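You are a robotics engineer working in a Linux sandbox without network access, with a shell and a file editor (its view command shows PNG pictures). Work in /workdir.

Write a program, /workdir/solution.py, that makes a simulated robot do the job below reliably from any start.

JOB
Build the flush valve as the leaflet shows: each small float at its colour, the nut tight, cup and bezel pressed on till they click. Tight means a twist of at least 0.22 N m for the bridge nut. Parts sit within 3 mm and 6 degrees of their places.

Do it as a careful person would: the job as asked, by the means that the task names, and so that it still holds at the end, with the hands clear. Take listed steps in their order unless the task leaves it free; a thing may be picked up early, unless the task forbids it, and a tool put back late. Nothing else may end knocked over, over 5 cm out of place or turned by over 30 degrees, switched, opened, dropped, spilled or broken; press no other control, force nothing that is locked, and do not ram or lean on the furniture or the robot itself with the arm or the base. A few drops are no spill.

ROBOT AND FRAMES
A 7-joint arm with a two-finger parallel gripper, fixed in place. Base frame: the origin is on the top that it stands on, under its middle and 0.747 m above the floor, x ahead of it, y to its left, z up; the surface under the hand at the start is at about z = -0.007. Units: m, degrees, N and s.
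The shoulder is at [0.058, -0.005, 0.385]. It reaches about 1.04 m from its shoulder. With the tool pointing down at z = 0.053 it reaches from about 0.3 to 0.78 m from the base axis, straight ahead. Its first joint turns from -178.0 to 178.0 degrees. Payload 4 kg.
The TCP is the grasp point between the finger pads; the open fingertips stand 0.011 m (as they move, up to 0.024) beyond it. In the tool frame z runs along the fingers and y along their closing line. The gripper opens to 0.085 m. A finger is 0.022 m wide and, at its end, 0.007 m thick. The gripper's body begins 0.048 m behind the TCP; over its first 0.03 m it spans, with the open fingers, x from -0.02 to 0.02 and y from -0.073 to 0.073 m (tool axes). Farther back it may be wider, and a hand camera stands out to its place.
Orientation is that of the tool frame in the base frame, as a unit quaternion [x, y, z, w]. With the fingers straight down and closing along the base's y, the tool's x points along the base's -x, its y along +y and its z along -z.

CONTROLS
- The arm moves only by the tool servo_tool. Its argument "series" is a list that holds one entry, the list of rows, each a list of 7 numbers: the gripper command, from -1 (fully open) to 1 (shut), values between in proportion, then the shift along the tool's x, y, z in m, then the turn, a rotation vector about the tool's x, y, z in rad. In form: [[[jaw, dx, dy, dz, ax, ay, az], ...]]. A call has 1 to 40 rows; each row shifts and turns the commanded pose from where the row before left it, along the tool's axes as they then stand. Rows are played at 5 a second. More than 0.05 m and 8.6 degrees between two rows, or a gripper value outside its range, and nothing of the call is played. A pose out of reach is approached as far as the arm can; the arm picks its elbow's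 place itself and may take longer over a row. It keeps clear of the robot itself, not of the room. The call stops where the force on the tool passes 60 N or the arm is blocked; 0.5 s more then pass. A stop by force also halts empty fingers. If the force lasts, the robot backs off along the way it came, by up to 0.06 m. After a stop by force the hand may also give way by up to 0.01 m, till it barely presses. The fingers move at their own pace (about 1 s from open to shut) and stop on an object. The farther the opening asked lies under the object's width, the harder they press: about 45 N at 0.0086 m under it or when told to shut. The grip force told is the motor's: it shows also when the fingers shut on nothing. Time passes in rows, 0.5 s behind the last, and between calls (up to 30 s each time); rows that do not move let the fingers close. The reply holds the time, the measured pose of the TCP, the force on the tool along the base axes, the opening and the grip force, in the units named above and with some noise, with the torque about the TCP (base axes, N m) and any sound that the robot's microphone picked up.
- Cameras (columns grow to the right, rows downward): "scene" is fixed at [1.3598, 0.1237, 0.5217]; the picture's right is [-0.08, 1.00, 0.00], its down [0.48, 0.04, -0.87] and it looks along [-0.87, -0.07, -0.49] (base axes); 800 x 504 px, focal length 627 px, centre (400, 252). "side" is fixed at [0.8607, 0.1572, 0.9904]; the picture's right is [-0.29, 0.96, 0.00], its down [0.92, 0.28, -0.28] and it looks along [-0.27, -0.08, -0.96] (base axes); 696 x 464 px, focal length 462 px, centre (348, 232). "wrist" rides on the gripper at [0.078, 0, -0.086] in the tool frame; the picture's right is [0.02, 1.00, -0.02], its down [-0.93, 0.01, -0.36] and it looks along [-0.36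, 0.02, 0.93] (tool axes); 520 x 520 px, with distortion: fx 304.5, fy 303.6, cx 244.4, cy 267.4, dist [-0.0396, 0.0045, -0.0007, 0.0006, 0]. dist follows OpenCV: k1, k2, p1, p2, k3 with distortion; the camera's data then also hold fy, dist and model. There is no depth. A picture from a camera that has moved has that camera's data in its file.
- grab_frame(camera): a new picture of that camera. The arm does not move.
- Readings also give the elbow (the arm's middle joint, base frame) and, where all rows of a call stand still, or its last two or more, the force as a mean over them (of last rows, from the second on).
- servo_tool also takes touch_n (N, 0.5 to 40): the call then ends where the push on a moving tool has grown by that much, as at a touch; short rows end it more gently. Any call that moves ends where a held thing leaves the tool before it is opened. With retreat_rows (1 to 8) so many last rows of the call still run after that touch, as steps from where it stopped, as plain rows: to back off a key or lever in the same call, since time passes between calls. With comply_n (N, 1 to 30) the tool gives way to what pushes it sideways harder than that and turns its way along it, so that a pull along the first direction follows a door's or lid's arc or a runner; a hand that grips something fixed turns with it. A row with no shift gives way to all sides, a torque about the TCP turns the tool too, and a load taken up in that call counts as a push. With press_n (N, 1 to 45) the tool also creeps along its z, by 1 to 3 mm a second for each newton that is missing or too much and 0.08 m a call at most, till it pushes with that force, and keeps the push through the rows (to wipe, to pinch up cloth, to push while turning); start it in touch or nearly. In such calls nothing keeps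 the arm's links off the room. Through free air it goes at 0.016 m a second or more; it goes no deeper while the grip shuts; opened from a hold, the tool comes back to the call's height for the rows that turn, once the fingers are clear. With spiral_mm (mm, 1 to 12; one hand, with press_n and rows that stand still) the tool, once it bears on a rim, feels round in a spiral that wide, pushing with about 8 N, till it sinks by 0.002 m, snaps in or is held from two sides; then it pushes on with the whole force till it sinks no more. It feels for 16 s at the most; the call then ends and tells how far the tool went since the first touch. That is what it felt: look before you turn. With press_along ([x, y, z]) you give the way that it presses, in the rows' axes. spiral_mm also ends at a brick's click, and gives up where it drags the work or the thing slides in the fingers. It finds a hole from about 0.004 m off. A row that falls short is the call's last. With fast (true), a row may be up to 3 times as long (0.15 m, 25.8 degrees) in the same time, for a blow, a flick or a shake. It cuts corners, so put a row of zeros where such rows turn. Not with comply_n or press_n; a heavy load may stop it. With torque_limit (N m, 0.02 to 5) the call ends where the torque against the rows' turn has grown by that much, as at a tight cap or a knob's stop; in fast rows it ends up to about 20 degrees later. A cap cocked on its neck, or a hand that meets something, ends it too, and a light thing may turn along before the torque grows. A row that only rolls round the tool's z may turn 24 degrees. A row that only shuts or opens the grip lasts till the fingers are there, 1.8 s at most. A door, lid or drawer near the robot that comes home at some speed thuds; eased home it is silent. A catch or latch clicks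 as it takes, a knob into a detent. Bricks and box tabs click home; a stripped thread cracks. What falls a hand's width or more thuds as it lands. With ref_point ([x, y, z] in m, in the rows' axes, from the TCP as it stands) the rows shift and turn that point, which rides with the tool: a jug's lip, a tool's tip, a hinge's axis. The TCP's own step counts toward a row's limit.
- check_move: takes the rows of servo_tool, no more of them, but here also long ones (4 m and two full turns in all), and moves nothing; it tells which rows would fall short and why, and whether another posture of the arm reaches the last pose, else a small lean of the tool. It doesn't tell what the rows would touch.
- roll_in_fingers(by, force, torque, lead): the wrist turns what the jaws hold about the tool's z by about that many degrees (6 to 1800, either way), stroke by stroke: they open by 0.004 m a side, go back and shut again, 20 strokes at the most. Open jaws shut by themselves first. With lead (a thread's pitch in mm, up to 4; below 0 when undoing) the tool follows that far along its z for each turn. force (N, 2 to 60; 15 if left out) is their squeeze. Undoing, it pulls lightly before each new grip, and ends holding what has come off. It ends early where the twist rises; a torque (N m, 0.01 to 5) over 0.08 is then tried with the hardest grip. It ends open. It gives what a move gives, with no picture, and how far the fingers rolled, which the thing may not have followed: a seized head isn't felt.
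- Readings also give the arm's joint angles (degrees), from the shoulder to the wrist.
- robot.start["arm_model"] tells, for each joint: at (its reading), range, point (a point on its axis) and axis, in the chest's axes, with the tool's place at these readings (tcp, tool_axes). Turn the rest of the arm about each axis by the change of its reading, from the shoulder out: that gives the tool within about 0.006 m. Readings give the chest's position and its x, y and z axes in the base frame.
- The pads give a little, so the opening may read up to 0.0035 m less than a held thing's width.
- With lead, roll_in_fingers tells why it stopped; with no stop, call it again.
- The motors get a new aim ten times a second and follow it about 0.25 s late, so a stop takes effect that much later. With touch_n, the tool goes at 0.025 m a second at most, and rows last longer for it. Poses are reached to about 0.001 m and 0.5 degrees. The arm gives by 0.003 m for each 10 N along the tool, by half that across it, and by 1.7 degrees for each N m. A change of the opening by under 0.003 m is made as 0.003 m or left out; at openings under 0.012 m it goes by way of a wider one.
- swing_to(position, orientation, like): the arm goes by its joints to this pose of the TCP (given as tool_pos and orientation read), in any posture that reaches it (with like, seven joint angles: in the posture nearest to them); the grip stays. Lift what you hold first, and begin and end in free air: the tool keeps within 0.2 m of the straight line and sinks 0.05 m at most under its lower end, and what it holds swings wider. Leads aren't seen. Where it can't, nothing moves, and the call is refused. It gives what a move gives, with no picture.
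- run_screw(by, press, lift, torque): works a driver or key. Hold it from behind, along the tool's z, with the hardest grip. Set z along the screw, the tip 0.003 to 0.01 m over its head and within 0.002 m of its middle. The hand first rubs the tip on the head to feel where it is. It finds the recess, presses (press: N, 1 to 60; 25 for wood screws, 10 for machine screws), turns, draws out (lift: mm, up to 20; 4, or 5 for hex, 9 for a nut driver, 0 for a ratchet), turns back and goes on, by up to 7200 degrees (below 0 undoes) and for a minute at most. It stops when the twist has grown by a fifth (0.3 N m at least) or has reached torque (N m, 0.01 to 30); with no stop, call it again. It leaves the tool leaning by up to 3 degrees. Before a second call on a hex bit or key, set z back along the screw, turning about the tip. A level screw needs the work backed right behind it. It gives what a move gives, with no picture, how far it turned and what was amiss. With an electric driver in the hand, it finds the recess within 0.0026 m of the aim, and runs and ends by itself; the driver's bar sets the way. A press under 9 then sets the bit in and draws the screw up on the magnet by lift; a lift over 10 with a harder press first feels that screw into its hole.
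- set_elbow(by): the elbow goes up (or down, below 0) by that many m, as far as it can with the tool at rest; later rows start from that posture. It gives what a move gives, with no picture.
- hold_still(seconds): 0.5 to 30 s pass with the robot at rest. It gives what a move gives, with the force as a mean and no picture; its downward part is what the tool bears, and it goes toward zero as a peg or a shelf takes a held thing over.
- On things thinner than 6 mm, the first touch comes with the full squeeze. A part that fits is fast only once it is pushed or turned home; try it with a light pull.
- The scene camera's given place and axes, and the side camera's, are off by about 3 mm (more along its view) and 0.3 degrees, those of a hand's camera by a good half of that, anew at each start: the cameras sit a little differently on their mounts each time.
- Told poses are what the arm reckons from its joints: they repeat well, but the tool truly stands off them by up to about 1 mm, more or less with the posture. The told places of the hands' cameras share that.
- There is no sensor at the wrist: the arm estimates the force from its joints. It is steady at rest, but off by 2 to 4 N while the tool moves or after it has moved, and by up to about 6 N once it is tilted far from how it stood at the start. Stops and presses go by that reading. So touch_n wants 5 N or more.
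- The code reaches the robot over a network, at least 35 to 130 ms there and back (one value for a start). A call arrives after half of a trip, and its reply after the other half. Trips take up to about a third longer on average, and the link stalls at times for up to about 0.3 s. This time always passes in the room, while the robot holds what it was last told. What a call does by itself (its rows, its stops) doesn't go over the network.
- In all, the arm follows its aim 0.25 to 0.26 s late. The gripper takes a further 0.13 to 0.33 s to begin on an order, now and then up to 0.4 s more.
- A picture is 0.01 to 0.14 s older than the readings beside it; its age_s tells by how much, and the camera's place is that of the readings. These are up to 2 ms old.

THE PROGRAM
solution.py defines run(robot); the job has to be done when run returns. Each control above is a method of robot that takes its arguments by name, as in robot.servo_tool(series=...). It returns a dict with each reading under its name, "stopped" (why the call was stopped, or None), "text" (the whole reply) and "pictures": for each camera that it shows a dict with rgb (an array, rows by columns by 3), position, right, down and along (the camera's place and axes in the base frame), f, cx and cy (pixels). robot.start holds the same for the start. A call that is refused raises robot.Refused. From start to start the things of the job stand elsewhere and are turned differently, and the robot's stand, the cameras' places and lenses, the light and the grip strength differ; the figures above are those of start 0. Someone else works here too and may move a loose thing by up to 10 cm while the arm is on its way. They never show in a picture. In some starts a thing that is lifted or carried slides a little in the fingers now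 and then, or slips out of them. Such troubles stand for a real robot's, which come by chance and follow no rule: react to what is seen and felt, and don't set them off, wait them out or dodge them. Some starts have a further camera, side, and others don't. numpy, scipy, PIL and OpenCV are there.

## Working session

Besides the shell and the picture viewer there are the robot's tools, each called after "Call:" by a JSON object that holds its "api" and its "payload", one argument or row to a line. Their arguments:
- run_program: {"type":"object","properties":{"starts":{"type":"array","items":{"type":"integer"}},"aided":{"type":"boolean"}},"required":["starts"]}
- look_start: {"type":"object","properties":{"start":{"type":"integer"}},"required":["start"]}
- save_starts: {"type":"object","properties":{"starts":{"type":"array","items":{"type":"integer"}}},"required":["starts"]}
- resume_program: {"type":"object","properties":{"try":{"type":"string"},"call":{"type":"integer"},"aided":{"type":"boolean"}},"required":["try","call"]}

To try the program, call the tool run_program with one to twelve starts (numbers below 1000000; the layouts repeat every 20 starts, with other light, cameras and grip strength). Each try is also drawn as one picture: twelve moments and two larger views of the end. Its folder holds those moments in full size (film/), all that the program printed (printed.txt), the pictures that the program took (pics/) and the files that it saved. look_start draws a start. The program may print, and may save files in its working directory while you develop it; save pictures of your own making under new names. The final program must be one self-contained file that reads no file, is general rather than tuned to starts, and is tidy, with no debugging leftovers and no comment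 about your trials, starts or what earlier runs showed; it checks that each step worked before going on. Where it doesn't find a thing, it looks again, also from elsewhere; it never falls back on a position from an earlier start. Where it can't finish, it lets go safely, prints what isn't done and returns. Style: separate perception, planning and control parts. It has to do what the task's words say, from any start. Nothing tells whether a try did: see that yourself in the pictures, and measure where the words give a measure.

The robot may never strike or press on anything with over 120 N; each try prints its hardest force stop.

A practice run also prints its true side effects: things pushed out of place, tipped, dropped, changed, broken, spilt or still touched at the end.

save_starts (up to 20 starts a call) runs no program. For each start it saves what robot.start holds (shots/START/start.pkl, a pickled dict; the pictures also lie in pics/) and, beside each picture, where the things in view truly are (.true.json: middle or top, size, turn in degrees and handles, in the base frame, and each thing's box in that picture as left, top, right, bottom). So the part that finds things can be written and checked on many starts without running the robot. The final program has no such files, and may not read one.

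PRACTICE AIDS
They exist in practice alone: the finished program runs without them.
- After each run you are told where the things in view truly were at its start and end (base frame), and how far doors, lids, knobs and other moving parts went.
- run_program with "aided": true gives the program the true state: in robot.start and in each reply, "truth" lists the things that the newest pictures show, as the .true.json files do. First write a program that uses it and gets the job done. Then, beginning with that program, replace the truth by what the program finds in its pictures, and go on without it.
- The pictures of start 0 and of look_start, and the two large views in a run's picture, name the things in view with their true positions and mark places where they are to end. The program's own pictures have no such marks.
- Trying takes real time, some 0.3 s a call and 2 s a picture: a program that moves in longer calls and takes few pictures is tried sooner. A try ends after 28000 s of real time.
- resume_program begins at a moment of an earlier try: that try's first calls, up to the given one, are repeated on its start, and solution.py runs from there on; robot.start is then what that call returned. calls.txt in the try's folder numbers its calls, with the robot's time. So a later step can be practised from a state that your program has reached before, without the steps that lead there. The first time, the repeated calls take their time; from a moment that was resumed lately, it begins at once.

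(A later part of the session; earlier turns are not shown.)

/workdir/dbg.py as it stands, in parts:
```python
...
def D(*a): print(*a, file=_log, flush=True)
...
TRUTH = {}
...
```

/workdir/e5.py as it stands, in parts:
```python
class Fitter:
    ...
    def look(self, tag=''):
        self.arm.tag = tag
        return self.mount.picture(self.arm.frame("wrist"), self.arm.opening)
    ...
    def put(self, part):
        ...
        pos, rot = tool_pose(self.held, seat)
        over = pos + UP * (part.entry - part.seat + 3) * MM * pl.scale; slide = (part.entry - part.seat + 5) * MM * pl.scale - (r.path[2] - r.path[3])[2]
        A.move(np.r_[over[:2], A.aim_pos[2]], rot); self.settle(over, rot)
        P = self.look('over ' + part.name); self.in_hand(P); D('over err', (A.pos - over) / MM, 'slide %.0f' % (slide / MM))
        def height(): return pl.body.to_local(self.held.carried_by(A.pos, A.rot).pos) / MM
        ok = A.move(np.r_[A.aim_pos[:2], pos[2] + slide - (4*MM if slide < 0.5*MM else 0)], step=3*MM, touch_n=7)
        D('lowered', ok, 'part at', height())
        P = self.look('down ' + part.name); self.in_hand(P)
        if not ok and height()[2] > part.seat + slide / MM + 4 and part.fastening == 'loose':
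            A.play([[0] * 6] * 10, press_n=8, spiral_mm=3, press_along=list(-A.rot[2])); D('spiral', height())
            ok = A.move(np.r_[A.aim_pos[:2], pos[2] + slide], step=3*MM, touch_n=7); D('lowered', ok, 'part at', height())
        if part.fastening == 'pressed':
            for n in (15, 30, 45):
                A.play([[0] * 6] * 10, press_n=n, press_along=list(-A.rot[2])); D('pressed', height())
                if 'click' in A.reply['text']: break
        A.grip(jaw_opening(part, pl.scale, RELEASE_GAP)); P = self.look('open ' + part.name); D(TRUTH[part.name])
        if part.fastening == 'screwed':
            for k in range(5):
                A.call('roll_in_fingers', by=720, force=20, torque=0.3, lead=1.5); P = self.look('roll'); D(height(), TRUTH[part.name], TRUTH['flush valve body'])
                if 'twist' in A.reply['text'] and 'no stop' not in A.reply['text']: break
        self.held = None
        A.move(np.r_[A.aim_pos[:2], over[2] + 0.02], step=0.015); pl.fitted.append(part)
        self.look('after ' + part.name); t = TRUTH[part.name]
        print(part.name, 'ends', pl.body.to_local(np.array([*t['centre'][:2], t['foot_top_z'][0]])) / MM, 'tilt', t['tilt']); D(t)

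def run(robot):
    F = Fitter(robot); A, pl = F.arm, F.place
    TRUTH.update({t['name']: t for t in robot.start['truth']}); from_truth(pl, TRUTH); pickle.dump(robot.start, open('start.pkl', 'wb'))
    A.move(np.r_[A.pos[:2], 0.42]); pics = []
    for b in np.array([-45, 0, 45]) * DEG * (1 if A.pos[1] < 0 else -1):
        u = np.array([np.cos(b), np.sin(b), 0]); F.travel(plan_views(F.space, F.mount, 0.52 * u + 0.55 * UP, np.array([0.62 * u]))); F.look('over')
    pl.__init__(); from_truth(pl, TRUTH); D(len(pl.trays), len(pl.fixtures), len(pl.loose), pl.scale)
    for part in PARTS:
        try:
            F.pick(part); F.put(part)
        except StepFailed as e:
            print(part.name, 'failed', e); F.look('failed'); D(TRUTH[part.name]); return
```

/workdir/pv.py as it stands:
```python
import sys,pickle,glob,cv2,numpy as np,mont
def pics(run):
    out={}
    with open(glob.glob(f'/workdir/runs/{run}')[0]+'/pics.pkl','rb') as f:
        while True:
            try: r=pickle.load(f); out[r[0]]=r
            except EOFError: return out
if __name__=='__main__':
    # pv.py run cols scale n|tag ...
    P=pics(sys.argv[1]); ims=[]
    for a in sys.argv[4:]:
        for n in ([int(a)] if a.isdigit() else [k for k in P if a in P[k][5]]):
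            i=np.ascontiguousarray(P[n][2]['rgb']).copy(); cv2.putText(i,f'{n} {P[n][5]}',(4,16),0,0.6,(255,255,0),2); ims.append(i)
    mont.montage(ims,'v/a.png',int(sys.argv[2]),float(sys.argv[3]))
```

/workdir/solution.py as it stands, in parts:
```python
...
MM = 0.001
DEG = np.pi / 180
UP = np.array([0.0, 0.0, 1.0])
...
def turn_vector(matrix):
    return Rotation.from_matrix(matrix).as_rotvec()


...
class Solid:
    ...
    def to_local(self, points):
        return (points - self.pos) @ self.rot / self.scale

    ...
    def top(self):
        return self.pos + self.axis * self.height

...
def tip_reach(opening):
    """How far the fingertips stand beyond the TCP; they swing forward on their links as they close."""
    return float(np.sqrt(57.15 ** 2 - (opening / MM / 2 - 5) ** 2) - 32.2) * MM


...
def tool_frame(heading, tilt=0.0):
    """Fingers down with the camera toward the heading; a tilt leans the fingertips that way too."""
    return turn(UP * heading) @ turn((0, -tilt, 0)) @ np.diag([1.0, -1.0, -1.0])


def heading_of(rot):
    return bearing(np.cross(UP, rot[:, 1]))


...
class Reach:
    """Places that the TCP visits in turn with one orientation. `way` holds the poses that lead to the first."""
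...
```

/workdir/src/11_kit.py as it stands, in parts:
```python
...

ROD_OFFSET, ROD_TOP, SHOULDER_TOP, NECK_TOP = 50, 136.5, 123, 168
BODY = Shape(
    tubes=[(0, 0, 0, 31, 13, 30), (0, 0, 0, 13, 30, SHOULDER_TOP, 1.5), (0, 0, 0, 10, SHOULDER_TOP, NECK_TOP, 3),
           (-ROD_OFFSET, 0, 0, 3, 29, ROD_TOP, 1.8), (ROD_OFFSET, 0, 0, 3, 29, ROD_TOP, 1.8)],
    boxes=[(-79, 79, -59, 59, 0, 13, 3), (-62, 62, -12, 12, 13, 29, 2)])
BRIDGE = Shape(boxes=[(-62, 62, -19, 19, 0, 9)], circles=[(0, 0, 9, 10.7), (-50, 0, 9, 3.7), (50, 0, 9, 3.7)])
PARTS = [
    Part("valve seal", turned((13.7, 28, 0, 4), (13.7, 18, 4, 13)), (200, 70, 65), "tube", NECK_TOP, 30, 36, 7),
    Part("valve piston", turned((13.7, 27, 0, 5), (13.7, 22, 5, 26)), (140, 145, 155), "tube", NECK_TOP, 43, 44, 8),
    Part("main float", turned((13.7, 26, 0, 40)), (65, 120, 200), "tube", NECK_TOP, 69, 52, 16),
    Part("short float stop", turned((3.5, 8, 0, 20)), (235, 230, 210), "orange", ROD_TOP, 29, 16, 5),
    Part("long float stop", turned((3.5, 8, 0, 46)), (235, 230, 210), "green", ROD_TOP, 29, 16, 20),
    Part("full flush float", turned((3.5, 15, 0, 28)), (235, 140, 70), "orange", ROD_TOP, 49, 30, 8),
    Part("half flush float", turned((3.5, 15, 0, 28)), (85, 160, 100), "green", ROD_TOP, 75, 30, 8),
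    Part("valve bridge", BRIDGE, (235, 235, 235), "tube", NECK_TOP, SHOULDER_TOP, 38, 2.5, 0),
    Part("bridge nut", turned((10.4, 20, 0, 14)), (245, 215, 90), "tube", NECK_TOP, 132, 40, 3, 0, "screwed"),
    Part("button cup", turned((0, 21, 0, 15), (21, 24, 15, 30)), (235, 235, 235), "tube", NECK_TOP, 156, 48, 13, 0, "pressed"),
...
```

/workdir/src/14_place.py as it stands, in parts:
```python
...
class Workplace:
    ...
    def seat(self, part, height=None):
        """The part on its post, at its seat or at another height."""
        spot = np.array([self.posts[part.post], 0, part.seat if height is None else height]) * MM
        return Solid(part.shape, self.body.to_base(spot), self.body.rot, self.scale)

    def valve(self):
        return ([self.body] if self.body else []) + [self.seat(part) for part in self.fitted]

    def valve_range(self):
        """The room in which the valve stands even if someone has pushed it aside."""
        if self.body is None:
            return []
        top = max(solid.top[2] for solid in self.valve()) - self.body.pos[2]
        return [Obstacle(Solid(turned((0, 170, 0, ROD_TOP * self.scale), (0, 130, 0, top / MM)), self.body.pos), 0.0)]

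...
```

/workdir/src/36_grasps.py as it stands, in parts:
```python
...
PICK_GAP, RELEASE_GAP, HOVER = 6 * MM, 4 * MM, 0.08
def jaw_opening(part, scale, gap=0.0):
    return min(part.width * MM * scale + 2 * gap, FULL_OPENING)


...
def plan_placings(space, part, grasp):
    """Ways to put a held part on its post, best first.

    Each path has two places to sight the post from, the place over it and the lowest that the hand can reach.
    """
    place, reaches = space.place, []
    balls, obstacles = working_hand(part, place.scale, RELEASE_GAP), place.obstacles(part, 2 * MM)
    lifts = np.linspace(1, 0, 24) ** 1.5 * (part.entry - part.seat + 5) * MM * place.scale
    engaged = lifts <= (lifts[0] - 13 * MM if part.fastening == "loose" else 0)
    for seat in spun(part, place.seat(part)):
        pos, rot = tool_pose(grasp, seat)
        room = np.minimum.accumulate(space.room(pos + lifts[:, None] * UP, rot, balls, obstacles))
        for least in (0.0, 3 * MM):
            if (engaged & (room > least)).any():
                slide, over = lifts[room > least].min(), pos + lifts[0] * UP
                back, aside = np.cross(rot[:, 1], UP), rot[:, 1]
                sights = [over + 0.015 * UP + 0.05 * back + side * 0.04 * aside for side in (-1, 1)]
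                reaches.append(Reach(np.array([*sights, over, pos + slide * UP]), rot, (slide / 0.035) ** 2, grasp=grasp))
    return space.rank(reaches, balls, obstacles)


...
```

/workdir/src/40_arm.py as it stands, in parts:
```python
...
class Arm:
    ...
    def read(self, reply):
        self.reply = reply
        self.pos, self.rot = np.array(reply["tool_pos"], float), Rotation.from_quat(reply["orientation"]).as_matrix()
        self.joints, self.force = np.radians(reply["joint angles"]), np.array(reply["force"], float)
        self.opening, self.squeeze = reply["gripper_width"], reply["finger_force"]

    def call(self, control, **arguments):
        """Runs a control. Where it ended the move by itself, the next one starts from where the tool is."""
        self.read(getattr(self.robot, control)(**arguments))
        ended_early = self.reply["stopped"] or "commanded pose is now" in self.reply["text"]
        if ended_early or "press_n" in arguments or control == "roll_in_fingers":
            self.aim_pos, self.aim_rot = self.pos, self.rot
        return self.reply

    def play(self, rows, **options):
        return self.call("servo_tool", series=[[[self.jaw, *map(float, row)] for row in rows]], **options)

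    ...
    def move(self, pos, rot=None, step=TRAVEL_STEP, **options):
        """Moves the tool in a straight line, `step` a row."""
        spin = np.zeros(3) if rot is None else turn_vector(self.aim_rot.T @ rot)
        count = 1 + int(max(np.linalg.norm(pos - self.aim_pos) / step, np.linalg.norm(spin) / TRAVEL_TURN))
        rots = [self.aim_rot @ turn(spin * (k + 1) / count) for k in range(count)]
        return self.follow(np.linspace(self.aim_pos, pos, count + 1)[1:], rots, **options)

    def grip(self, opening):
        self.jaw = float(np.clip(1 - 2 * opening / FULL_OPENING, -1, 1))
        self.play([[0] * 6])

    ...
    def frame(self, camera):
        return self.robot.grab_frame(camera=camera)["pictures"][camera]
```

```bash
cd /workdir && cat > lg.sh <<'E'
#!/bin/bash
# lg.sh run from to
sed -n "/$2/,/$3/p" runs/$1/log.txt | sed -E 's/stopped in row ([0-9]+): the force on the tool changed by as much as was asked[^|]*/TOUCH\1/g; s/np.float64//g; s/, .press_along.: \[[^]]*\]//; s/  +/ /g; s/\[ /[/g' | cut -c1-${4:-260}
E
chmod +x lg.sh; ./lg.sh 009_start0 "pick valve seal" "pick valve bridge" | grep -E "^pick|^fit|^shut fit|TOUCH|spiral|lowered|over err|width|MOVED|sound|^held" | sed -E 's/ p \[[^]]*\] err \[[^]]*\]//'
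```

```text
pick valve seal tilt 38
fit [0.38 0.41 -0.9 -0. ] [0.07 0.07 0.3 0. ] sup 0.79
width 33.5 nominal 34.9
shut fit [-0.53 0.78 -0. -0. ] [0.08 0.11 0.1 0. ] sup 0.59
held [-13.77 -0.36 29.6 ] planned [-13.68 0. 30.09]
over err [-0.09 0.22 -0.28] slide 0
lowered True part at [-0.4 -0.54 29.51]
pick valve piston tilt 30
fit [0.33 0.93 -0.01 -0. ] [0.06 0.06 0.29 0. ] sup 0.89
width 42.5 nominal 42.6
shut fit [-0.43 -1.78 -0.01 -0. ] [0.06 0.06 0.1 0. ] sup 0.80
held [-12.11 0.02 32.86] planned [-11.39 0. 31.3 ]
over err [0.17 -0.33 0.43] slide 26
lowered True part at [0.18 0.07 69.77]
pick main float tilt 30
fit [0.21 0.87 -0.16 -0. ] [0.07 0.06 0.29 0. ] sup 0.90
width 48.7 nominal 50.4
shut fit [0.09 -0.15 -0.02 -0. ] [0.06 0.06 0.09 0. ] sup 0.83
held [-15.97 0.06 37.02] planned [-15.26 0. 36.7 ]
over err [-0.12 -0.08 0.96] slide 0
 #96 servo {'touch_n': 7} F [0.9 1. 3.9] M [-0.35 0.17 0.15] w 48.7/22 TOUCH36
lowered False part at [1.17 -0.45 71.05]
pick short float stop tilt 38
fit [0.35 0.84 -0.06 -0. ] [0.08 0.08 0.47 0. ] sup 1.00
width 14.9 nominal 15.5
shut fit [-0.23 0.11 -0. -0. ] [0.18 0.1 0.1 0. ] sup 0.82
held [-12.47 -0.01 29.67] planned [-12.49 0. 29.87]
over err [0.11 -0.26 0.27] slide 0
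 #127 servo {'touch_n': 7} F [0.5 -0.2 3.7] M [-0.11 0.34 0.14] w 14.9/28 TOUCH39
lowered False part at [49.92 0.07 32.25]
pick long float stop tilt 30
fit [0.04 0.56 -0.11 -0. ] [0.08 0.09 0.47 0. ] sup 0.97
width 15.5 nominal 15.5
shut fit [0.66 -0.28 0. -0. ] [0.12 0.09 0.1 0. ] sup 0.77
held [-17.45 -0.25 43.67] planned [-17.2 0. 43.68]
over err [-0.27 -0.36 0.24] slide 88
lowered True part at [-50.95 -0.16 119. ]
pick full flush float tilt 30
fit [0.05 1.21 -0.3 -0. ] [0.09 0.08 0.4 0. ] sup 0.97
width 27.9 nominal 29.1
shut fit [-0.2 0.13 0. 0. ] [0.07 0.1 0.1 0. ] sup 0.86
held [-11.53 0.07 32.02] planned [-11.39 0. 32.87]
BODY MOVED
over err [0.07 0.15 -0.26] slide 0
 #184 servo {'touch_n': 7} F [1.8 0.4 3.4] M [-0.24 0.36 0.2 ] w 27.9/26 TOUCH32
lowered False part at [49.3 0.27 50.88]
pick half flush float tilt 0
fit [0.41 -0.43 -0.89 -0. ] [0.1 0.18 0.31 0. ] sup 0.94
width 28.8 nominal 29.1
shut fit [-1.22 -0.27 0. 0. ] [0.1 0.11 0.1 0. ] sup 0.76
held [-0.68 0.04 31.85] planned [0. 0. 31.9]
over err [0.34 -0.63 0.41] slide -0
lowered True part at [-50.23 0.42 69.12]
pick valve bridge tilt 10
```

```bash
cd /workdir && ./lg.sh 009_start1 "over bridge nut" "pick ring" 620 | grep -E "^pick|^fit|^shut fit|TOUCH|spiral|lowered|over err|width|MOVED|sound|^held|roll|press|name" | sed -E 's/ err \[[^]]*\]//'
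```

```text
fit [-0.77 0.61 -0.39 -0. ] [0.13 0.09 0.26 0. ] sup 0.85
width 36.0 nominal 37.2
shut fit [0.73 0.42 -0.01 -0. ] [0.1 0.08 0.1 0. ] sup 0.55
held [2.2 -0. 26.23] planned [0. 0. 26.1]
over slide -0
 #270 servo {'touch_n': 7} p [515.1 -114.9 151. ] F [1. 0.2 2.7] M [0.05 0.07 0.11] w 36.0/23 TOUCH14
lowered False part at [0.34 0.09 135.77]
{'name': 'bridge nut', 'centre': [0.515, -0.117, 0.132], 'size': [0.037, 0.037, 0.013], 'yaw': -164.0, 'tilt': 0, 'foot_top_z': [0.125, 0.138]}
 #274 roll_ {'by': 720, 'force': 20, 'torque': 0.3, 'lead': 1.5} p [514.8 -117.4 147.6] F [-0.3 -1.3 1. ] M [0.24 -0.16 0.01] w 53.9/0 fingers rolled: 720.0 | strokes: 6
 #275 picture wrist roll
[2.83 0.15 132.1 ] {'name': 'bridge nut', 'centre': [0.515, -0.117, 0.128], 'size': [0.037, 0.037, 0.013], 'yaw': -165.0, 'tilt': 0, 'foot_top_z': [0.122, 0.135]} {'name': 'flush valve body', 'centre': [0.515, -0.117, 0.077], 'size': [0.149, 0.112, 0.156], 'yaw': -88.0, 'tilt': 0, 'foot_top_z': [-0.001, 0.155]}
 #276 roll_ {'by': 720, 'force': 20, 'torque': 0.3, 'lead': 1.5} p [514.6 -116.8 145.9] F [-0.1 -2.6 1.2] M [0.34 -0.04 0.05] w 53.9/0 the twist at the wrist rose to the torque asked for fingers rolled: 256.0 | strokes: 4 | stopped: the twist at the wrist rose to the torque asked for
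 #277 picture wrist roll
[1.99 -0.68 130.26] {'name': 'bridge nut', 'centre': [0.515, -0.117, 0.127], 'size': [0.037, 0.037, 0.013], 'yaw': -70.0, 'tilt': 0, 'foot_top_z': [0.12, 0.133]} {'name': 'flush valve body', 'centre': [0.515, -0.117, 0.077], 'size': [0.149, 0.112, 0.156], 'yaw': -90.0, 'tilt': 0, 'foot_top_z': [-0.001, 0.155]}
{'name': 'bridge nut', 'centre': [0.515, -0.117, 0.127], 'size': [0.037, 0.037, 0.013], 'yaw': -70.0, 'tilt': 0, 'foot_top_z': [0.12, 0.133]}
pick button cup tilt 20
fit [-0.16 0.35 -0.81 -0. ] [0.08 0.07 0.25 0. ] sup 0.88
width 44.4 nominal 44.7
shut fit [-0.17 -0.62 -0.01 -0. ] [0.07 0.08 0.09 0. ] sup 0.74
held [-9.01 -0.14 37.44] planned [-8.96 0. 35.88]
over slide 0
 #303 servo {'touch_n': 7} p [513.2 -113.4 182.3] F [-0.6 -0.2 2.5] M [0.15 0.03 0.08] w 44.4/31 TOUCH8
lowered False part at [0.7 0.6 156.57]
 #305 servo {'press_n': 15} p [513.3 -113.5 182.2] F [-3.8 0.4 13.4] M [0.14 0.12 0.07] w 44.4/31 
pressed [0.85 0.78 156.47]
 #306 servo {'press_n': 30} p [513.7 -113.8 179.6] F [-8.2 0.7 30.5] M [0.11 0.08 0.1 ] w 44.4/31 
pressed [1.27 1.35 153.69]
 #307 servo {'press_n': 45} p [514.3 -115.8 145.1] F [-5.6 -2.4 27.3] M [-0.18 -0.07 0.11] w 46.4/34 heard: snap
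pressed [3.57 2.06 116.65]
{'name': 'button cup', 'centre': [0.515, -0.117, 0.158], 'size': [0.045, 0.045, 0.028], 'yaw': -29.0, 'tilt': 0, 'foot_top_z': [0.144, 0.172]}
{'name': 'button cup', 'centre': [0.515, -0.117, 0.158], 'size': [0.045, 0.045, 0.028], 'yaw': -29.0, 'tilt': 0, 'foot_top_z': [0.144, 0.172]}
pick ring button tilt 30
```

```bash
cd /workdir && ./lg.sh 009_start0 "sight long float" "pick full" 200 | grep -v "in hand"; echo; ./lg.sh 009_start1 "sight short float" "pick long" 420; ./lg.sh 009_start0 "over bridge nut" "pick ring" 420 | grep -E "TOUCH|lowered|roll|press|name" | sed -E 's/ err \[[^]]*\]//'
```

```text
 #144 picture wrist sight long float stop
 #145 servo p [604.6 5.3 189.9] err [-2.05 0.83 -0.56] F [-3.4 1.5 5. ] M [0.01 0.78 0.28] w 15.5/26 
 #146 picture wrist sight long float stop
body fit [-0.36 -0.36 -0.19] [0.01 -0.05 0.1 ] sd [0.17 0.21 0.51] sup 0.82
body fit [0.84 2.62 0.34] [0.08 -0.01 -0.68] sd [0.46 0.49 0.86] sup 0.33
body fit [-0.13 -0.6 -0.43] [0.01 -0.14 -0.16] sd [0.14 0.18 0.44] sup 0.53
 #147 servo p [625.7 64.9 190.4] err [0.63 -0.26 -0.06] F [0.8 -0.6 3.4] M [0.01 0.31 0.08] w 14.9/25 
 #148 servo p [625.9 65. 174.3] err [0.83 -0.16 -0.76] F [1.3 0.7 3.6] M [-0.14 0.43 0.16] w 14.9/26 
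 #149 servo p [625.7 64.9 173.4] err [1.04 -0.34 -0.04] F [1.1 1.6 3.4] M [-0.23 0.41 0.1 ] w 14.9/26 
 #150 servo p [625.7 65. 173.6] err [1.25 -0.33 -0.52] F [1.1 1.6 3.2] M [-0.23 0.4 0.08] w 14.9/26 
 #151 servo p [624.8 64.9 173.4] err [0.51 -0.47 0.01] F [0.9 1.1 4. ] M [-0.2 0.41 0.1 ] w 14.9/26 
 #152 servo p [624.8 64.8 173.3] err [0.45 -0.62 -0.82] F [0.8 1.1 3.9] M [-0.19 0.37 0.11] w 14.9/26 
 #153 servo p [624.8 64.8 173.3] err [0.41 -0.68 -0.11] F [0.9 1.1 3.8] M [-0.18 0.4 0.11] w 14.9/26 
 #154 servo p [624.8 64.8 173.3] err [0.37 -0.74 -0.88] F [0.9 1. 3.9] M [-0.19 0.42 0.11] w 14.9/25 
 #155 servo p [624.8 64.8 173.3] err [0.33 -0.78 -0.15] F [0.7 1.1 3.8] M [-0.2 0.37 0.1 ] w 14.9/26 
 #156 servo p [624.8 64.8 173.3] err [0.3 -0.82 -0.92] F [1. 1. 3.7] M [-0.18 0.39 0.13] w 14.9/26 
 #157 picture wrist over long float stop
over err [-0.27 -0.36 0.24] slide 88
 #158 servo {'touch_n': 7} p [625.6 65.9 153.2] err [1.1 0.28 -1.18] F [0.7 0.2 1.8] M [-0.02 0.32 0.18] w 14.9/26 
lowered True part at [-50.95 -0.16 119. ]
 #159 picture wrist down long float stop
 #160 servo p [625.7 66. 153.5] err [1.2 0.38 -0.88] F [0.8 0.3 1.7] M [-0.06 0.33 0.17] w 23.2/0 
 #161 picture wrist open long float stop
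{'name': 'long float stop', 'centre': [0.595, 0.122, 0.008], 'size': [0.016, 0.016, 0.045], 'yaw': 33.0, 'tilt': 112, 'foot_top_z': [-0.009, 0.025]}
 #162 servo p [625.1 65.6 192.8] err [0.6 -0.02 -0.26] F [1.4 0.5 2.3] M [-0.15 0.35 0.01] w 23.2/0 
 #163 picture wrist after long float stop
{'name': 'long float stop', 'centre': [0.595, 0.122, 0.008], 'size': [0.016, 0.016, 0.045], 'yaw': 33.0, 'tilt': 112, 'foot_top_z': [-0.009, 0.025]}
 #164 servo p [625. 65.5 192.5] err [0.5 -0.12 -0.56] F [1.4 0.6 2.3] M [-0.17 0.35 0.01] w 41.2/0 
route 1.6s 104
 #165 servo p [730.1 -256.4 109.2] err [0.53 -0.03 -0.96] F [1.3 -0.1 2.6] M [0.08 0.37 0.17] w 41.2/0 
joints [-2. 73. 60. 74. 84. -65. -88.]
pick full flush float tilt 30

 #107 picture wrist sight short float stop
 in hand [-0.32 -0.14 0.06] [-3.06 0.17] sd [0.17 0.17 1.31] [0.58 0.74] sup 0.86
 in hand [0.09 -0.03 -0. ] [-0.01 -0. ] sd [0.09 0.12 0.1 ] [0.1 0.1] sup 0.87
 #108 servo p [550.5 -223.4 175.8] err [-0.56 0.1 -0.4 ] F [-0.7 -1.5 0.9] M [0.29 0. -0.04] w 14.5/32 
 #109 picture wrist sight short float stop
 in hand [-0.33 -0.18 0.16] [-3.16 0.25] sd [0.16 0.17 1.29] [0.55 0.74] sup 0.90
 in hand [0.09 -0.02 -0. ] [-0.01 -0. ] sd [0.09 0.12 0.1 ] [0.1 0.1] sup 0.89
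body fit [0.08 -0.46 -0.97] [-0.04 0.03 0.19] sd [0.16 0.16 0.28] sup 0.85
body fit [-1.17 0.11 -1.2 ] [-0.07 0.15 -0.19] sd [0.15 0.21 0.31] sup 0.80
body fit [-0.6 -1.01 -0.07] [0.16 0.19 -0.14] sd [0.09 0.08 0.16] sup 0.75
 #110 servo p [520.1 -168.4 176. ] err [-0.09 -0.33 -0.2 ] F [1.1 -0.5 -1.5] M [0.27 0.07 0.14] w 14.5/31 
 #111 servo p [520. -168.2 160.6] err [-0.19 -0.13 -0.69] F [0. -1.8 1.2] M [0.24 0.04 0.09] w 14.5/32 
 #112 servo p [519.9 -167.8 159.5] err [-0.38 0.2 -0.14] F [0. -1.3 2.3] M [0.22 0.06 0.12] w 14.5/32 
 #113 servo p [519.9 -167.8 159.5] err [-0.48 0.29 -0.87] F [0.3 -1.1 2.3] M [0.22 0.06 0.14] w 14.5/32 
 #114 servo p [519.9 -167.8 159.5] err [-0.55 0.36 -0.22] F [0.4 -1. 2.3] M [0.23 0.05 0.13] w 14.5/31 
 #115 servo p [520. -168.3 160.2] err [-0.51 -0.09 -0.28] F [-0.2 -1.7 1.4] M [0.22 -0.01 0.1 ] w 14.5/32 
 #116 servo p [520.4 -167.8 159.5] err [-0.14 0.38 -0.16] F [-0.4 -2. 2.1] M [0.28 -0.06 0.1 ] w 14.5/31 
 #117 servo p [520.3 -167.8 159.5] err [-0.21 0.41 -0.93] F [-0.3 -1.8 2.1] M [0.25 -0.06 0.1 ] w 14.5/32 
 #118 servo p [520.3 -167.8 159.5] err [-0.19 0.45 -0.2 ] F [-0.2 -1.8 2.3] M [0.25 -0.05 0.11] w 14.5/31 
 #119 servo p [520. -167.9 160.2] err [-0.48 0.38 -0.28] F [-0.7 -2. 1.3] M [0.32 -0.08 0.05] w 14.5/31 
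 #120 picture wrist over short float stop
 in hand [-0.19 -0.28 -0.13] [-2.47 0.3 ] sd [0.22 0.17 1.45] [0.73 0.8 ] sup 0.79
 in hand [-0.08 0.01 -0. ] [-0.01 0. ] sd [0.12 0.15 0.1 ] [0.1 0.1] sup 0.63
over err [-0.19 0.17 0.91] slide -0
 #121 servo {'touch_n': 7} p [520.3 -168. 101.7] err [0. 0. 0.] F [2.7 2. -0.1] M [0.17 0.14 0.07] w 14.5/31 TOUCH22
lowered False part at [49.66 0.22 77.69]
 #122 picture wrist down short float stop
 in hand [0.21 -0.16 -0.53] [-0.63 -0.02] sd [0.33 0.18 2.13] [1.57 0.86] sup 0.49
 in hand [0.07 -0.13 0. ] [-0. 0.] sd [0.12 0.13 0.1 ] [0.1 0.1] sup 0.47
 #123 servo {'press_n': 8, 'spiral_mm': 3} p [514.5 -170.7 59.8] err [0. 0. 0.] F [-0.7 -0.9 1.9] M [0.2 -0.14 0.01] w 14.5/31 stopped in row 10: it sank and bears again, or is held from two sides; the commanded pose is now the measured one the tool went since the first touch: [-0.0062, -0.0024, -0.0001] | stopped in row 10: it sank and bears again, or is held from two sides; the commanded pose is now the measured on
spiral [52.66 -6.18 32.55]
 #124 servo {'touch_n': 7} p [514.7 -170.7 59.8] err [0.2 0. 3.36] F [-2.5 -0.7 7.3] M [0.29 -0.11 0.03] w 14.5/31 
lowered True part at [52.61 -6. 32.56]
 #125 servo p [514.6 -170.8 59.7] err [0.1 -0.1 3.26] F [-0.8 -0.3 0.8] M [0.11 -0.11 -0.01] w 23.5/0 
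 #126 picture wrist open short float stop
{'name': 'short float stop', 'centre': [0.516, -0.164, 0.038], 'size': [0.015, 0.015, 0.019], 'yaw': 93.0, 'tilt': 0, 'foot_top_z': [0.028, 0.047]}
 #127 servo p [514.8 -169.8 179.5] err [0.3 0.9 0.21] F [-1.1 -0.6 -0.2] M [0.32 -0.16 -0.12] w 23.5/0 
 #128 picture wrist after short float stop
{'name': 'short float stop', 'centre': [0.516, -0.164, 0.038], 'size': [0.015, 0.015, 0.019], 'yaw': 93.0, 'tilt': 0, 'foot_top_z': [0.028, 0.047]}
 #129 servo p [514.8 -169.8 179.4] err [0.3 0.9 0.11] F [-1.3 -0.6 -0.1] M [0.32 -0.19 -0.13] w 26.4/0 
route 1.1s 187
 #130 servo p [508.8 123.4 129.1] err [-0.12 1.02 0.42] F [-1.3 -0.9 1.1] M [0.21 -0.09 0.01] w 26.4/0 
joints [-25. 48. -34. 123. 8. -2. 50.]
pick long float stop tilt 30
 #273 servo {'touch_n': 7} p [614.8 32.8 151. ] F [0.3 -1. 3. ] M [0.11 -0.08 0.02] w 38.7/26 TOUCH14
lowered False part at [0.35 0.29 136.23]
{'name': 'bridge nut', 'centre': [0.615, 0.032, 0.132], 'size': [0.039, 0.039, 0.014], 'yaw': -41.0, 'tilt': 0, 'foot_top_z': [0.125, 0.139]}
 #277 roll_ {'by': 720, 'force': 20, 'torque': 0.3, 'lead': 1.5} p [614.7 32.9 146.7] F [0.6 0.4 3. ] M [-0.15 0.02 0.07] w 57.7/0 fingers rolled: 720.0 | strokes: 5
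 #278 picture wrist roll
[0.35 0.56 131.8 ] {'name': 'bridge nut', 'centre': [0.615, 0.032, 0.128], 'size': [0.039, 0.039, 0.014], 'yaw': -41.0, 'tilt': 0, 'foot_top_z': [0.122, 0.135]} {'name': 'flush valve body', 'centre': [0.615, 0.032, 0.074], 'size': [0.155, 0.116, 0.163], 'yaw': -130.0, 'tilt': 0, 'foot_top_z': [-0.007, 0.155]}
 #279 roll_ {'by': 720, 'force': 20, 'torque': 0.3, 'lead': 1.5} p [614.1 32.5 144.9] F [0.4 -1. 1.9] M [0.16 -0.03 -0.01] w 57.7/0 the twist at the wrist rose to the torque asked for fingers rolled: 392.0 | strokes: 4 | stopped: the twist at the wrist rose to the torque asked for
 #280 picture wrist roll
[1.01 0.51 129.94] {'name': 'bridge nut', 'centre': [0.615, 0.032, 0.126], 'size': [0.039, 0.039, 0.014], 'yaw': -86.0, 'tilt': 0, 'foot_top_z': [0.119, 0.133]} {'name': 'flush valve body', 'centre': [0.615, 0.032, 0.074], 'size': [0.155, 0.116, 0.163], 'yaw': -130.0, 'tilt': 0, 'foot_top_z': [-0.007, 0.155]}
{'name': 'bridge nut', 'centre': [0.615, 0.032, 0.126], 'size': [0.039, 0.039, 0.014], 'yaw': -86.0, 'tilt': 0, 'foot_top_z': [0.119, 0.133]}
 #301 servo {'touch_n': 7} p [611.7 31.8 182.7] F [0.8 0. 2.5] M [0. 0.29 0.15] w 45.0/22 TOUCH8
lowered False part at [-0.08 -0.06 157.41]
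 #303 servo {'press_n': 15} p [612.1 31.5 182.4] F [-3.4 -0.1 14.9] M [0.06 0.36 0.15] w 45.0/22 
pressed [-0.3 0.51 157.12]
 #304 servo {'press_n': 30} p [612.1 31.4 180.1] F [-9.6 0.5 30.5] M [0.1 0.52 0.22] w 45.6/24 heard: snap
pressed [-0.5 0.59 154.77]
 #305 servo {'press_n': 45} p [616.7 33.3 142.6] F [1. 3.1 27. ] M [0.01 0.39 0.07] w 47.1/26 
pressed [-5.29 3.31 116.09]
{'name': 'button cup', 'centre': [0.615, 0.032, 0.158], 'size': [0.047, 0.047, 0.029], 'yaw': 65.0, 'tilt': 0, 'foot_top_z': [0.144, 0.173]}
{'name': 'button cup', 'centre': [0.615, 0.032, 0.158], 'size': [0.047, 0.047, 0.029], 'yaw': 65.0, 'tilt': 0, 'foot_top_z': [0.144, 0.173]}
```

```bash
cd /workdir && tail -4 runs/009_start0/log.txt | cut -c1-200; grep -h "^route" runs/009_start*/log.txt | tr '\n' ' '; python3 pv.py 009_start1 4 0.75 "over short" "down short" "over long" "over valve bridge" "sight bridge nut" "over bridge nut" "after bridge nut" "sight button cup" "over button cup" "after button cup"
```

```text
  #319 servo  p [407.3 185.8 103.7] err [ -5.67  -2.18 -11.85] F [ 1.1 -1.3  2.7] M [-0.18  0.17  0.02] w 39.1/26  
route 0.0s 0
  #320 picture wrist failed
{'name': 'ring button', 'centre': [0.407, 0.194, 0.089], 'size': [0.039, 0.039, 0.025], 'yaw': 121.0, 'tilt': 0, 'foot_top_z': [0.076, 0.102]}
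route 1.5s 101 route 0.5s 101 route 0.5s 101 route 1.1s 36 route 0.2s 32 route 0.6s 133 route 0.4s 34 route 1.5s 82 route 0.8s 34 route 1.7s 95 route 0.4s 14 route 2.1s 189 route 2.0s 30 route 1.6s 104 route 0.3s 29 route 0.3s 29 route 3.5s 79 route 0.5s 27 route 0.5s 8 route 0.3s 4 route 2.7s 150 route 2.7s 21 route 2.5s 72 route 3.7s 40 route 0.7s 176 route 0.0s 0 route 1.6s 99 route 1.1s 98 route 1.2s 99 route 0.6s 24 route 0.4s 40 route 0.8s 83 route 0.2s 40 route 0.4s 147 route 0.3s 40 route 0.3s 21 route 0.3s 24 route 1.1s 187 route 0.4s 40 route 1.2s 148 route 0.3s 21 route 1.9s 79 route 0.4s 22 route 0.2s 8 route 0.6s 4 route 2.7s 143 route 2.0s 21 route 0.6s 46 route 4.1s 42 route 0.8s 159 route 0.0s 0 
```

View /workdir/v/a.png

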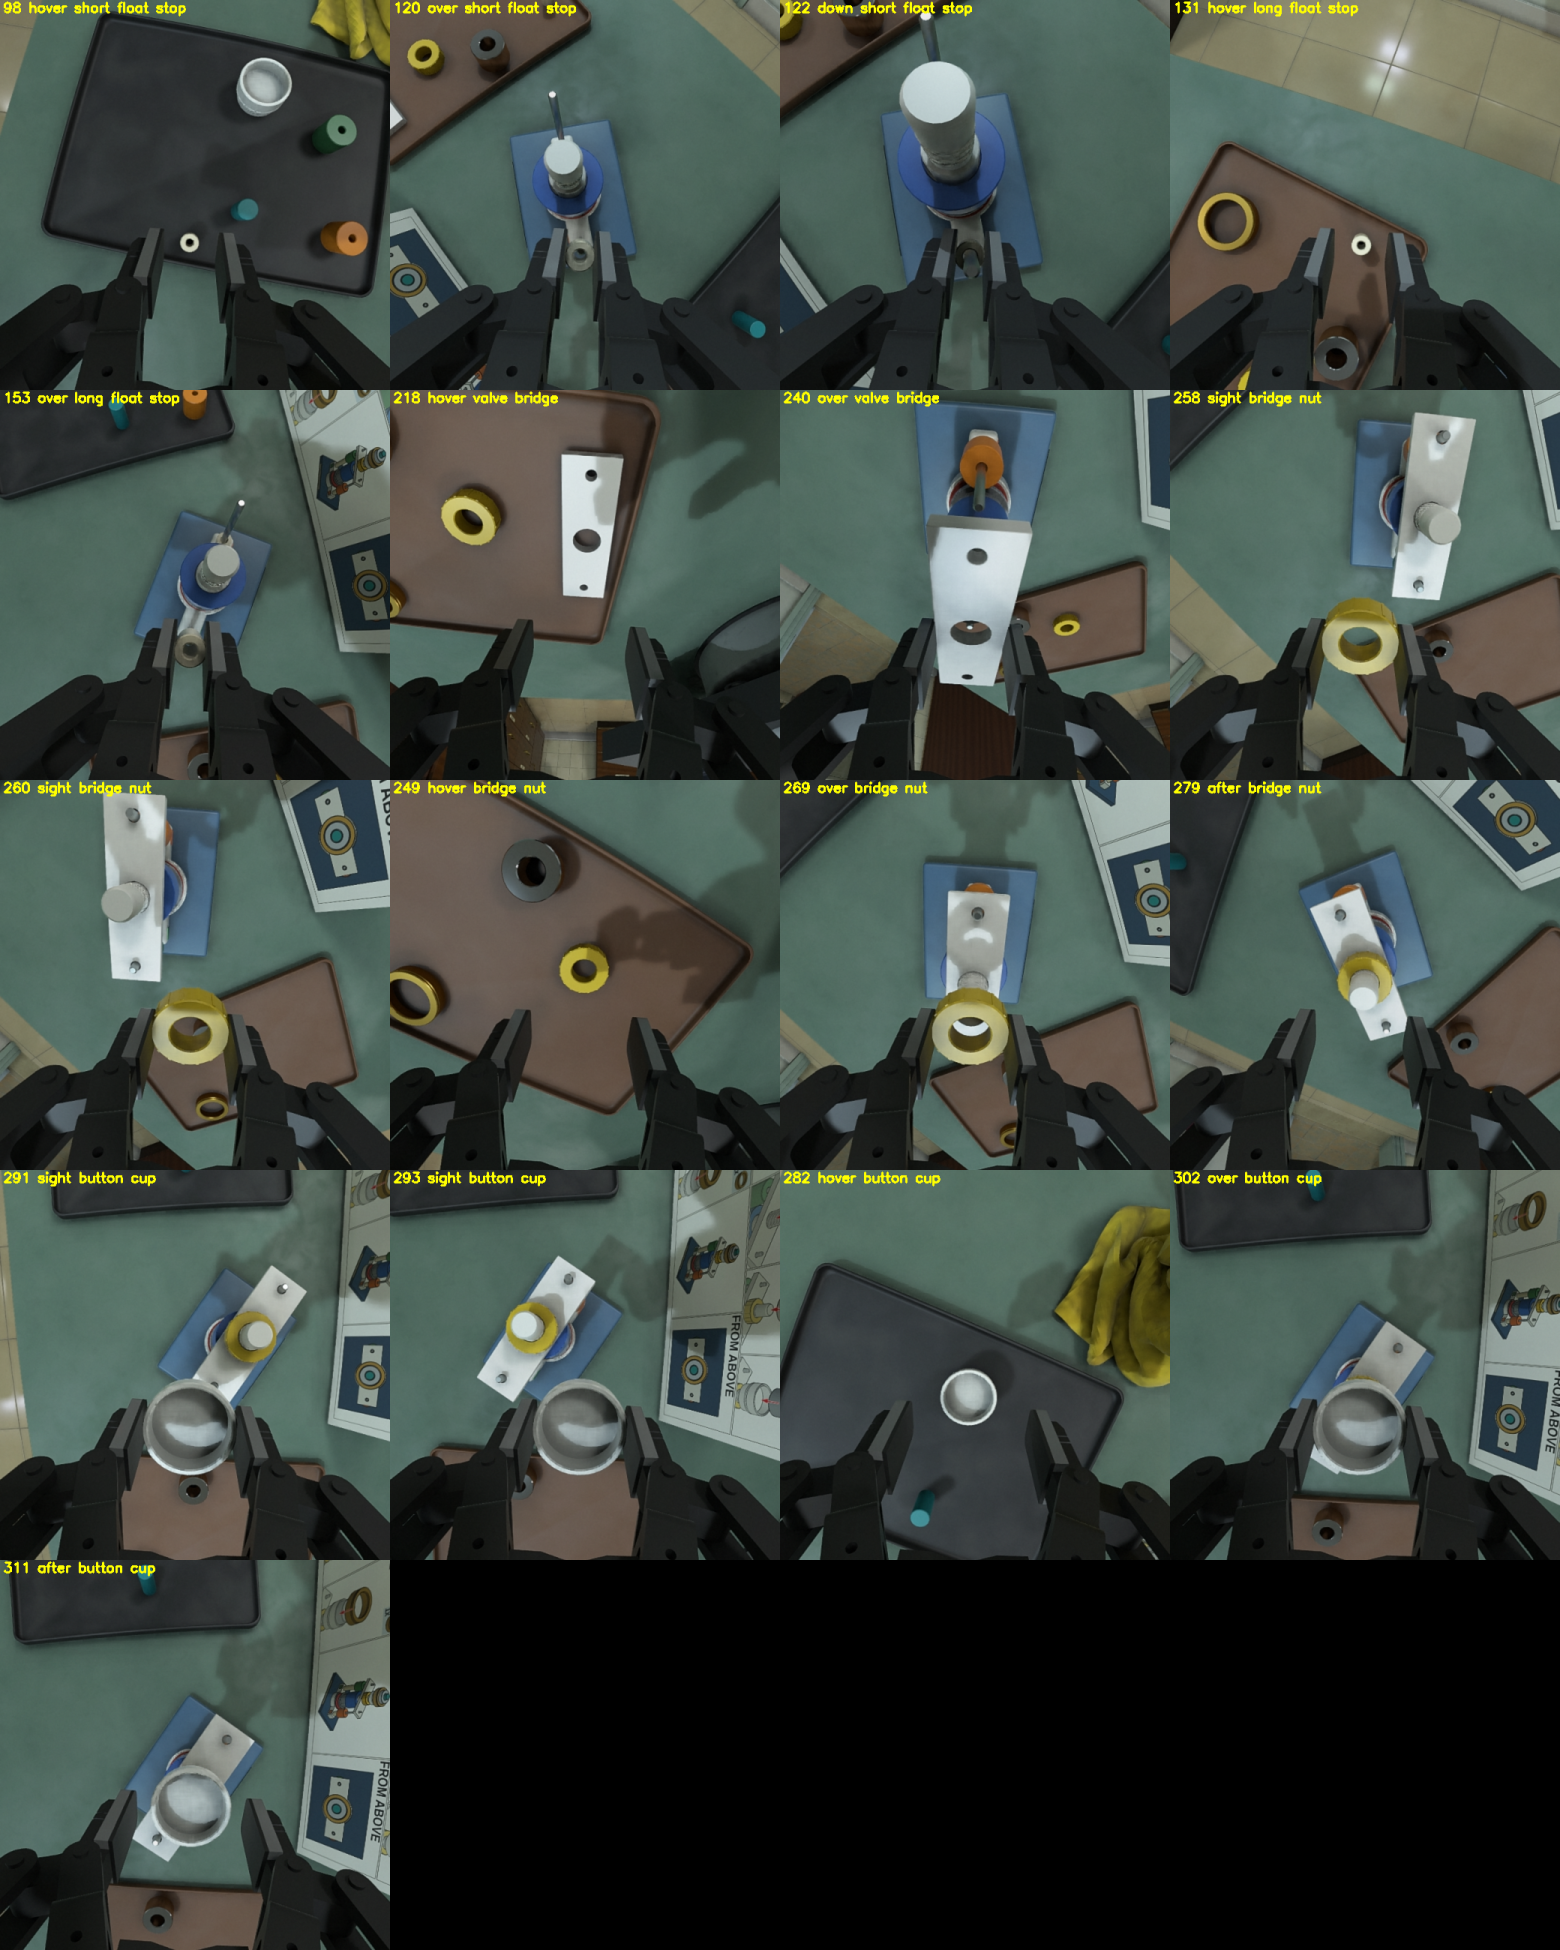

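```bash
cd /workdir && python3 - <<'E'
s=open('src/11_kit.py').read()
s=s.replace("50, 136.5, 123, 168","50, 136.5, 122, 168").replace("(0, 0, 0, 31, 13, 30), (0, 0, 0, 13, 30,","(0, 0, 0, 31, 13, 32, 2), (0, 0, 0, 13, 32,").replace("3, 29, ROD","3, 32, ROD").replace("13, 29, 2)","13, 32, 3)")
s=s.replace("NECK_TOP, 30,","NECK_TOP, 32,").replace("NECK_TOP, 43,","NECK_TOP, 45,").replace("NECK_TOP, 69,","NECK_TOP, 71,").replace("ROD_TOP, 29,","ROD_TOP, 32,").replace("ROD_TOP, 49,","ROD_TOP, 52,").replace("ROD_TOP, 75,","ROD_TOP, 78,").replace("NECK_TOP, 132,","NECK_TOP, 131,")
open('src/11_kit.py','w').write(s)
s=open('src/40_arm.py').read()
i=s.index('    def call(');j=s.index('    def play(')
s=s[:i]+'''    def call(self, control, **arguments):
        """Runs a control. Where the tool ends away from its aim, the next move starts from where it is."""
        self.read(getattr(self.robot, control)(**arguments))
        if self.reply["stopped"] or np.linalg.norm(self.pos - self.aim_pos) > 1.6 * MM:
            self.aim_pos = self.pos
        if np.linalg.norm(turn_vector(self.rot.T @ self.aim_rot)) > 0.8 * DEG:
            self.aim_rot = self.rot
        return self.reply

'''+s[j:]
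open('src/40_arm.py','w').write(s)
s=open('src/36_grasps.py').read()
s=s.replace('''                sights = [over + 0.015 * UP + 0.05 * back + side * 0.04 * aside for side in (-1, 1)]
                reaches.append(Reach(np.array([*sights, over, pos + slide * UP]), rot, (slide / 0.035) ** 2, grasp=grasp))''','''                above = pos + UP * (place.valve_top() + 0.012 - seat.pos[2])
                sights = [above + 0.05 * back + side * 0.04 * aside for side in (-1, 1)]
                reaches.append(Reach(np.array([*sights, over, pos + slide * UP]), rot, (slide / 0.035) ** 2, grasp=grasp))''')
open('src/36_grasps.py','w').write(s)
s=open('src/14_place.py').read()
s=s.replace('''        top = max(solid.top[2] for solid in self.valve()) - self.body.pos[2]
''','''        top = self.valve_top() - self.body.pos[2]
''').replace('''    def valve_range(''','''    def valve_top(self):
        return max(solid.top[2] for solid in self.valve())

    def valve_range(''')
open('src/14_place.py','w').write(s)
s=open('e5.py').read()
i=s.index("        if part.fastening == 'pressed':");j=s.index("        A.grip(jaw_opening(part, pl.scale, RELEASE_GAP))")
s=s[:i]+s[j:]
s=s.replace("""        A.move(np.r_[A.aim_pos[:2], over[2] + 0.02], step=0.015); pl.fitted.append(part)
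""","""        A.move(np.r_[A.aim_pos[:2], over[2] + 0.02], step=0.015); pl.fitted.append(part)
        if part.fastening == 'pressed':
            A.grip((38 if 'cup' in part.name else 44.6) * MM * pl.scale); rot = tool_frame(heading_of(A.rot))
            p = pl.seat(part).top + UP * tip_reach(A.opening)
            A.move(p + 0.02 * UP, rot); A.move(p - 0.005 * UP, step=2 * MM, touch_n=7); D('touch over top %.1f' % ((A.pos[2] - p[2]) / MM))
            for n in (15, 25, 35, 45):
                A.play([[0] * 6] * 10, press_n=n); D('pressed %.1f' % ((A.pos[2] - p[2]) / MM))
                if 'snap' in A.reply['text']: print('snap at', n, {k: v for k, v in A.reply.items() if k in ('heard', 'sound')}); break
            A.move(A.aim_pos + 0.04 * UP)
""")
s=s.replace("if not ok and height()[2] > part.seat + slide / MM + 4 and part.fastening == 'loose':","if not ok and height()[2] > part.seat + slide / MM + 7 and (height()[2] > 118):")
s=s.replace("            A.play([[0] * 6] * 10, press_n=8, spiral","            print('SPIRAL', part.name, height()); A.play([[0] * 6] * 10, press_n=8, spiral")
s=s.replace("        print(part.name, 'ends', pl.body.to_local(np.array([*t['centre'][:2], t['foot_top_z'][0]])) / MM, 'tilt', t['tilt']); D(t)","""        e = pl.body.to_local(np.array([*t['centre'][:2], t['foot_top_z'][0]])) / MM; D(part.name, 'ends', e, 'tilt', t['tilt'])
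        if np.linalg.norm(e - (pl.posts[part.post], 0, part.seat)) > 2.5 or t['tilt'] > 2: print(part.name, 'ends', e, 'tilt', t['tilt'])""")
s=s.replace("print(part.name, 'failed', e); F.look('failed'); D(TRUTH[part.name]); return","print(part.name, 'failed', e, A.reply['stopped'], A.pos); A.call('hold_still', seconds=2); F.look('failed'); A.frame('scene'); print(TRUTH[part.name]); return")
open('e5.py','w').write(s)
E
cat src/*.py truthplace.py dbg.py e5.py > solution.py; python3 -c "import solution"; python3 - <<'E'
from pv import pics
P=pics('009_start0'); last=None
for n,r in P.items():
    c=r[4]['centre button']['centre']
    if c!=last: print(n,r[5],c); last=c
E
```

```text
3 over [0.722, -0.16, 0.013]
106 low short float stop [0.678, -0.218, 0.005]
```

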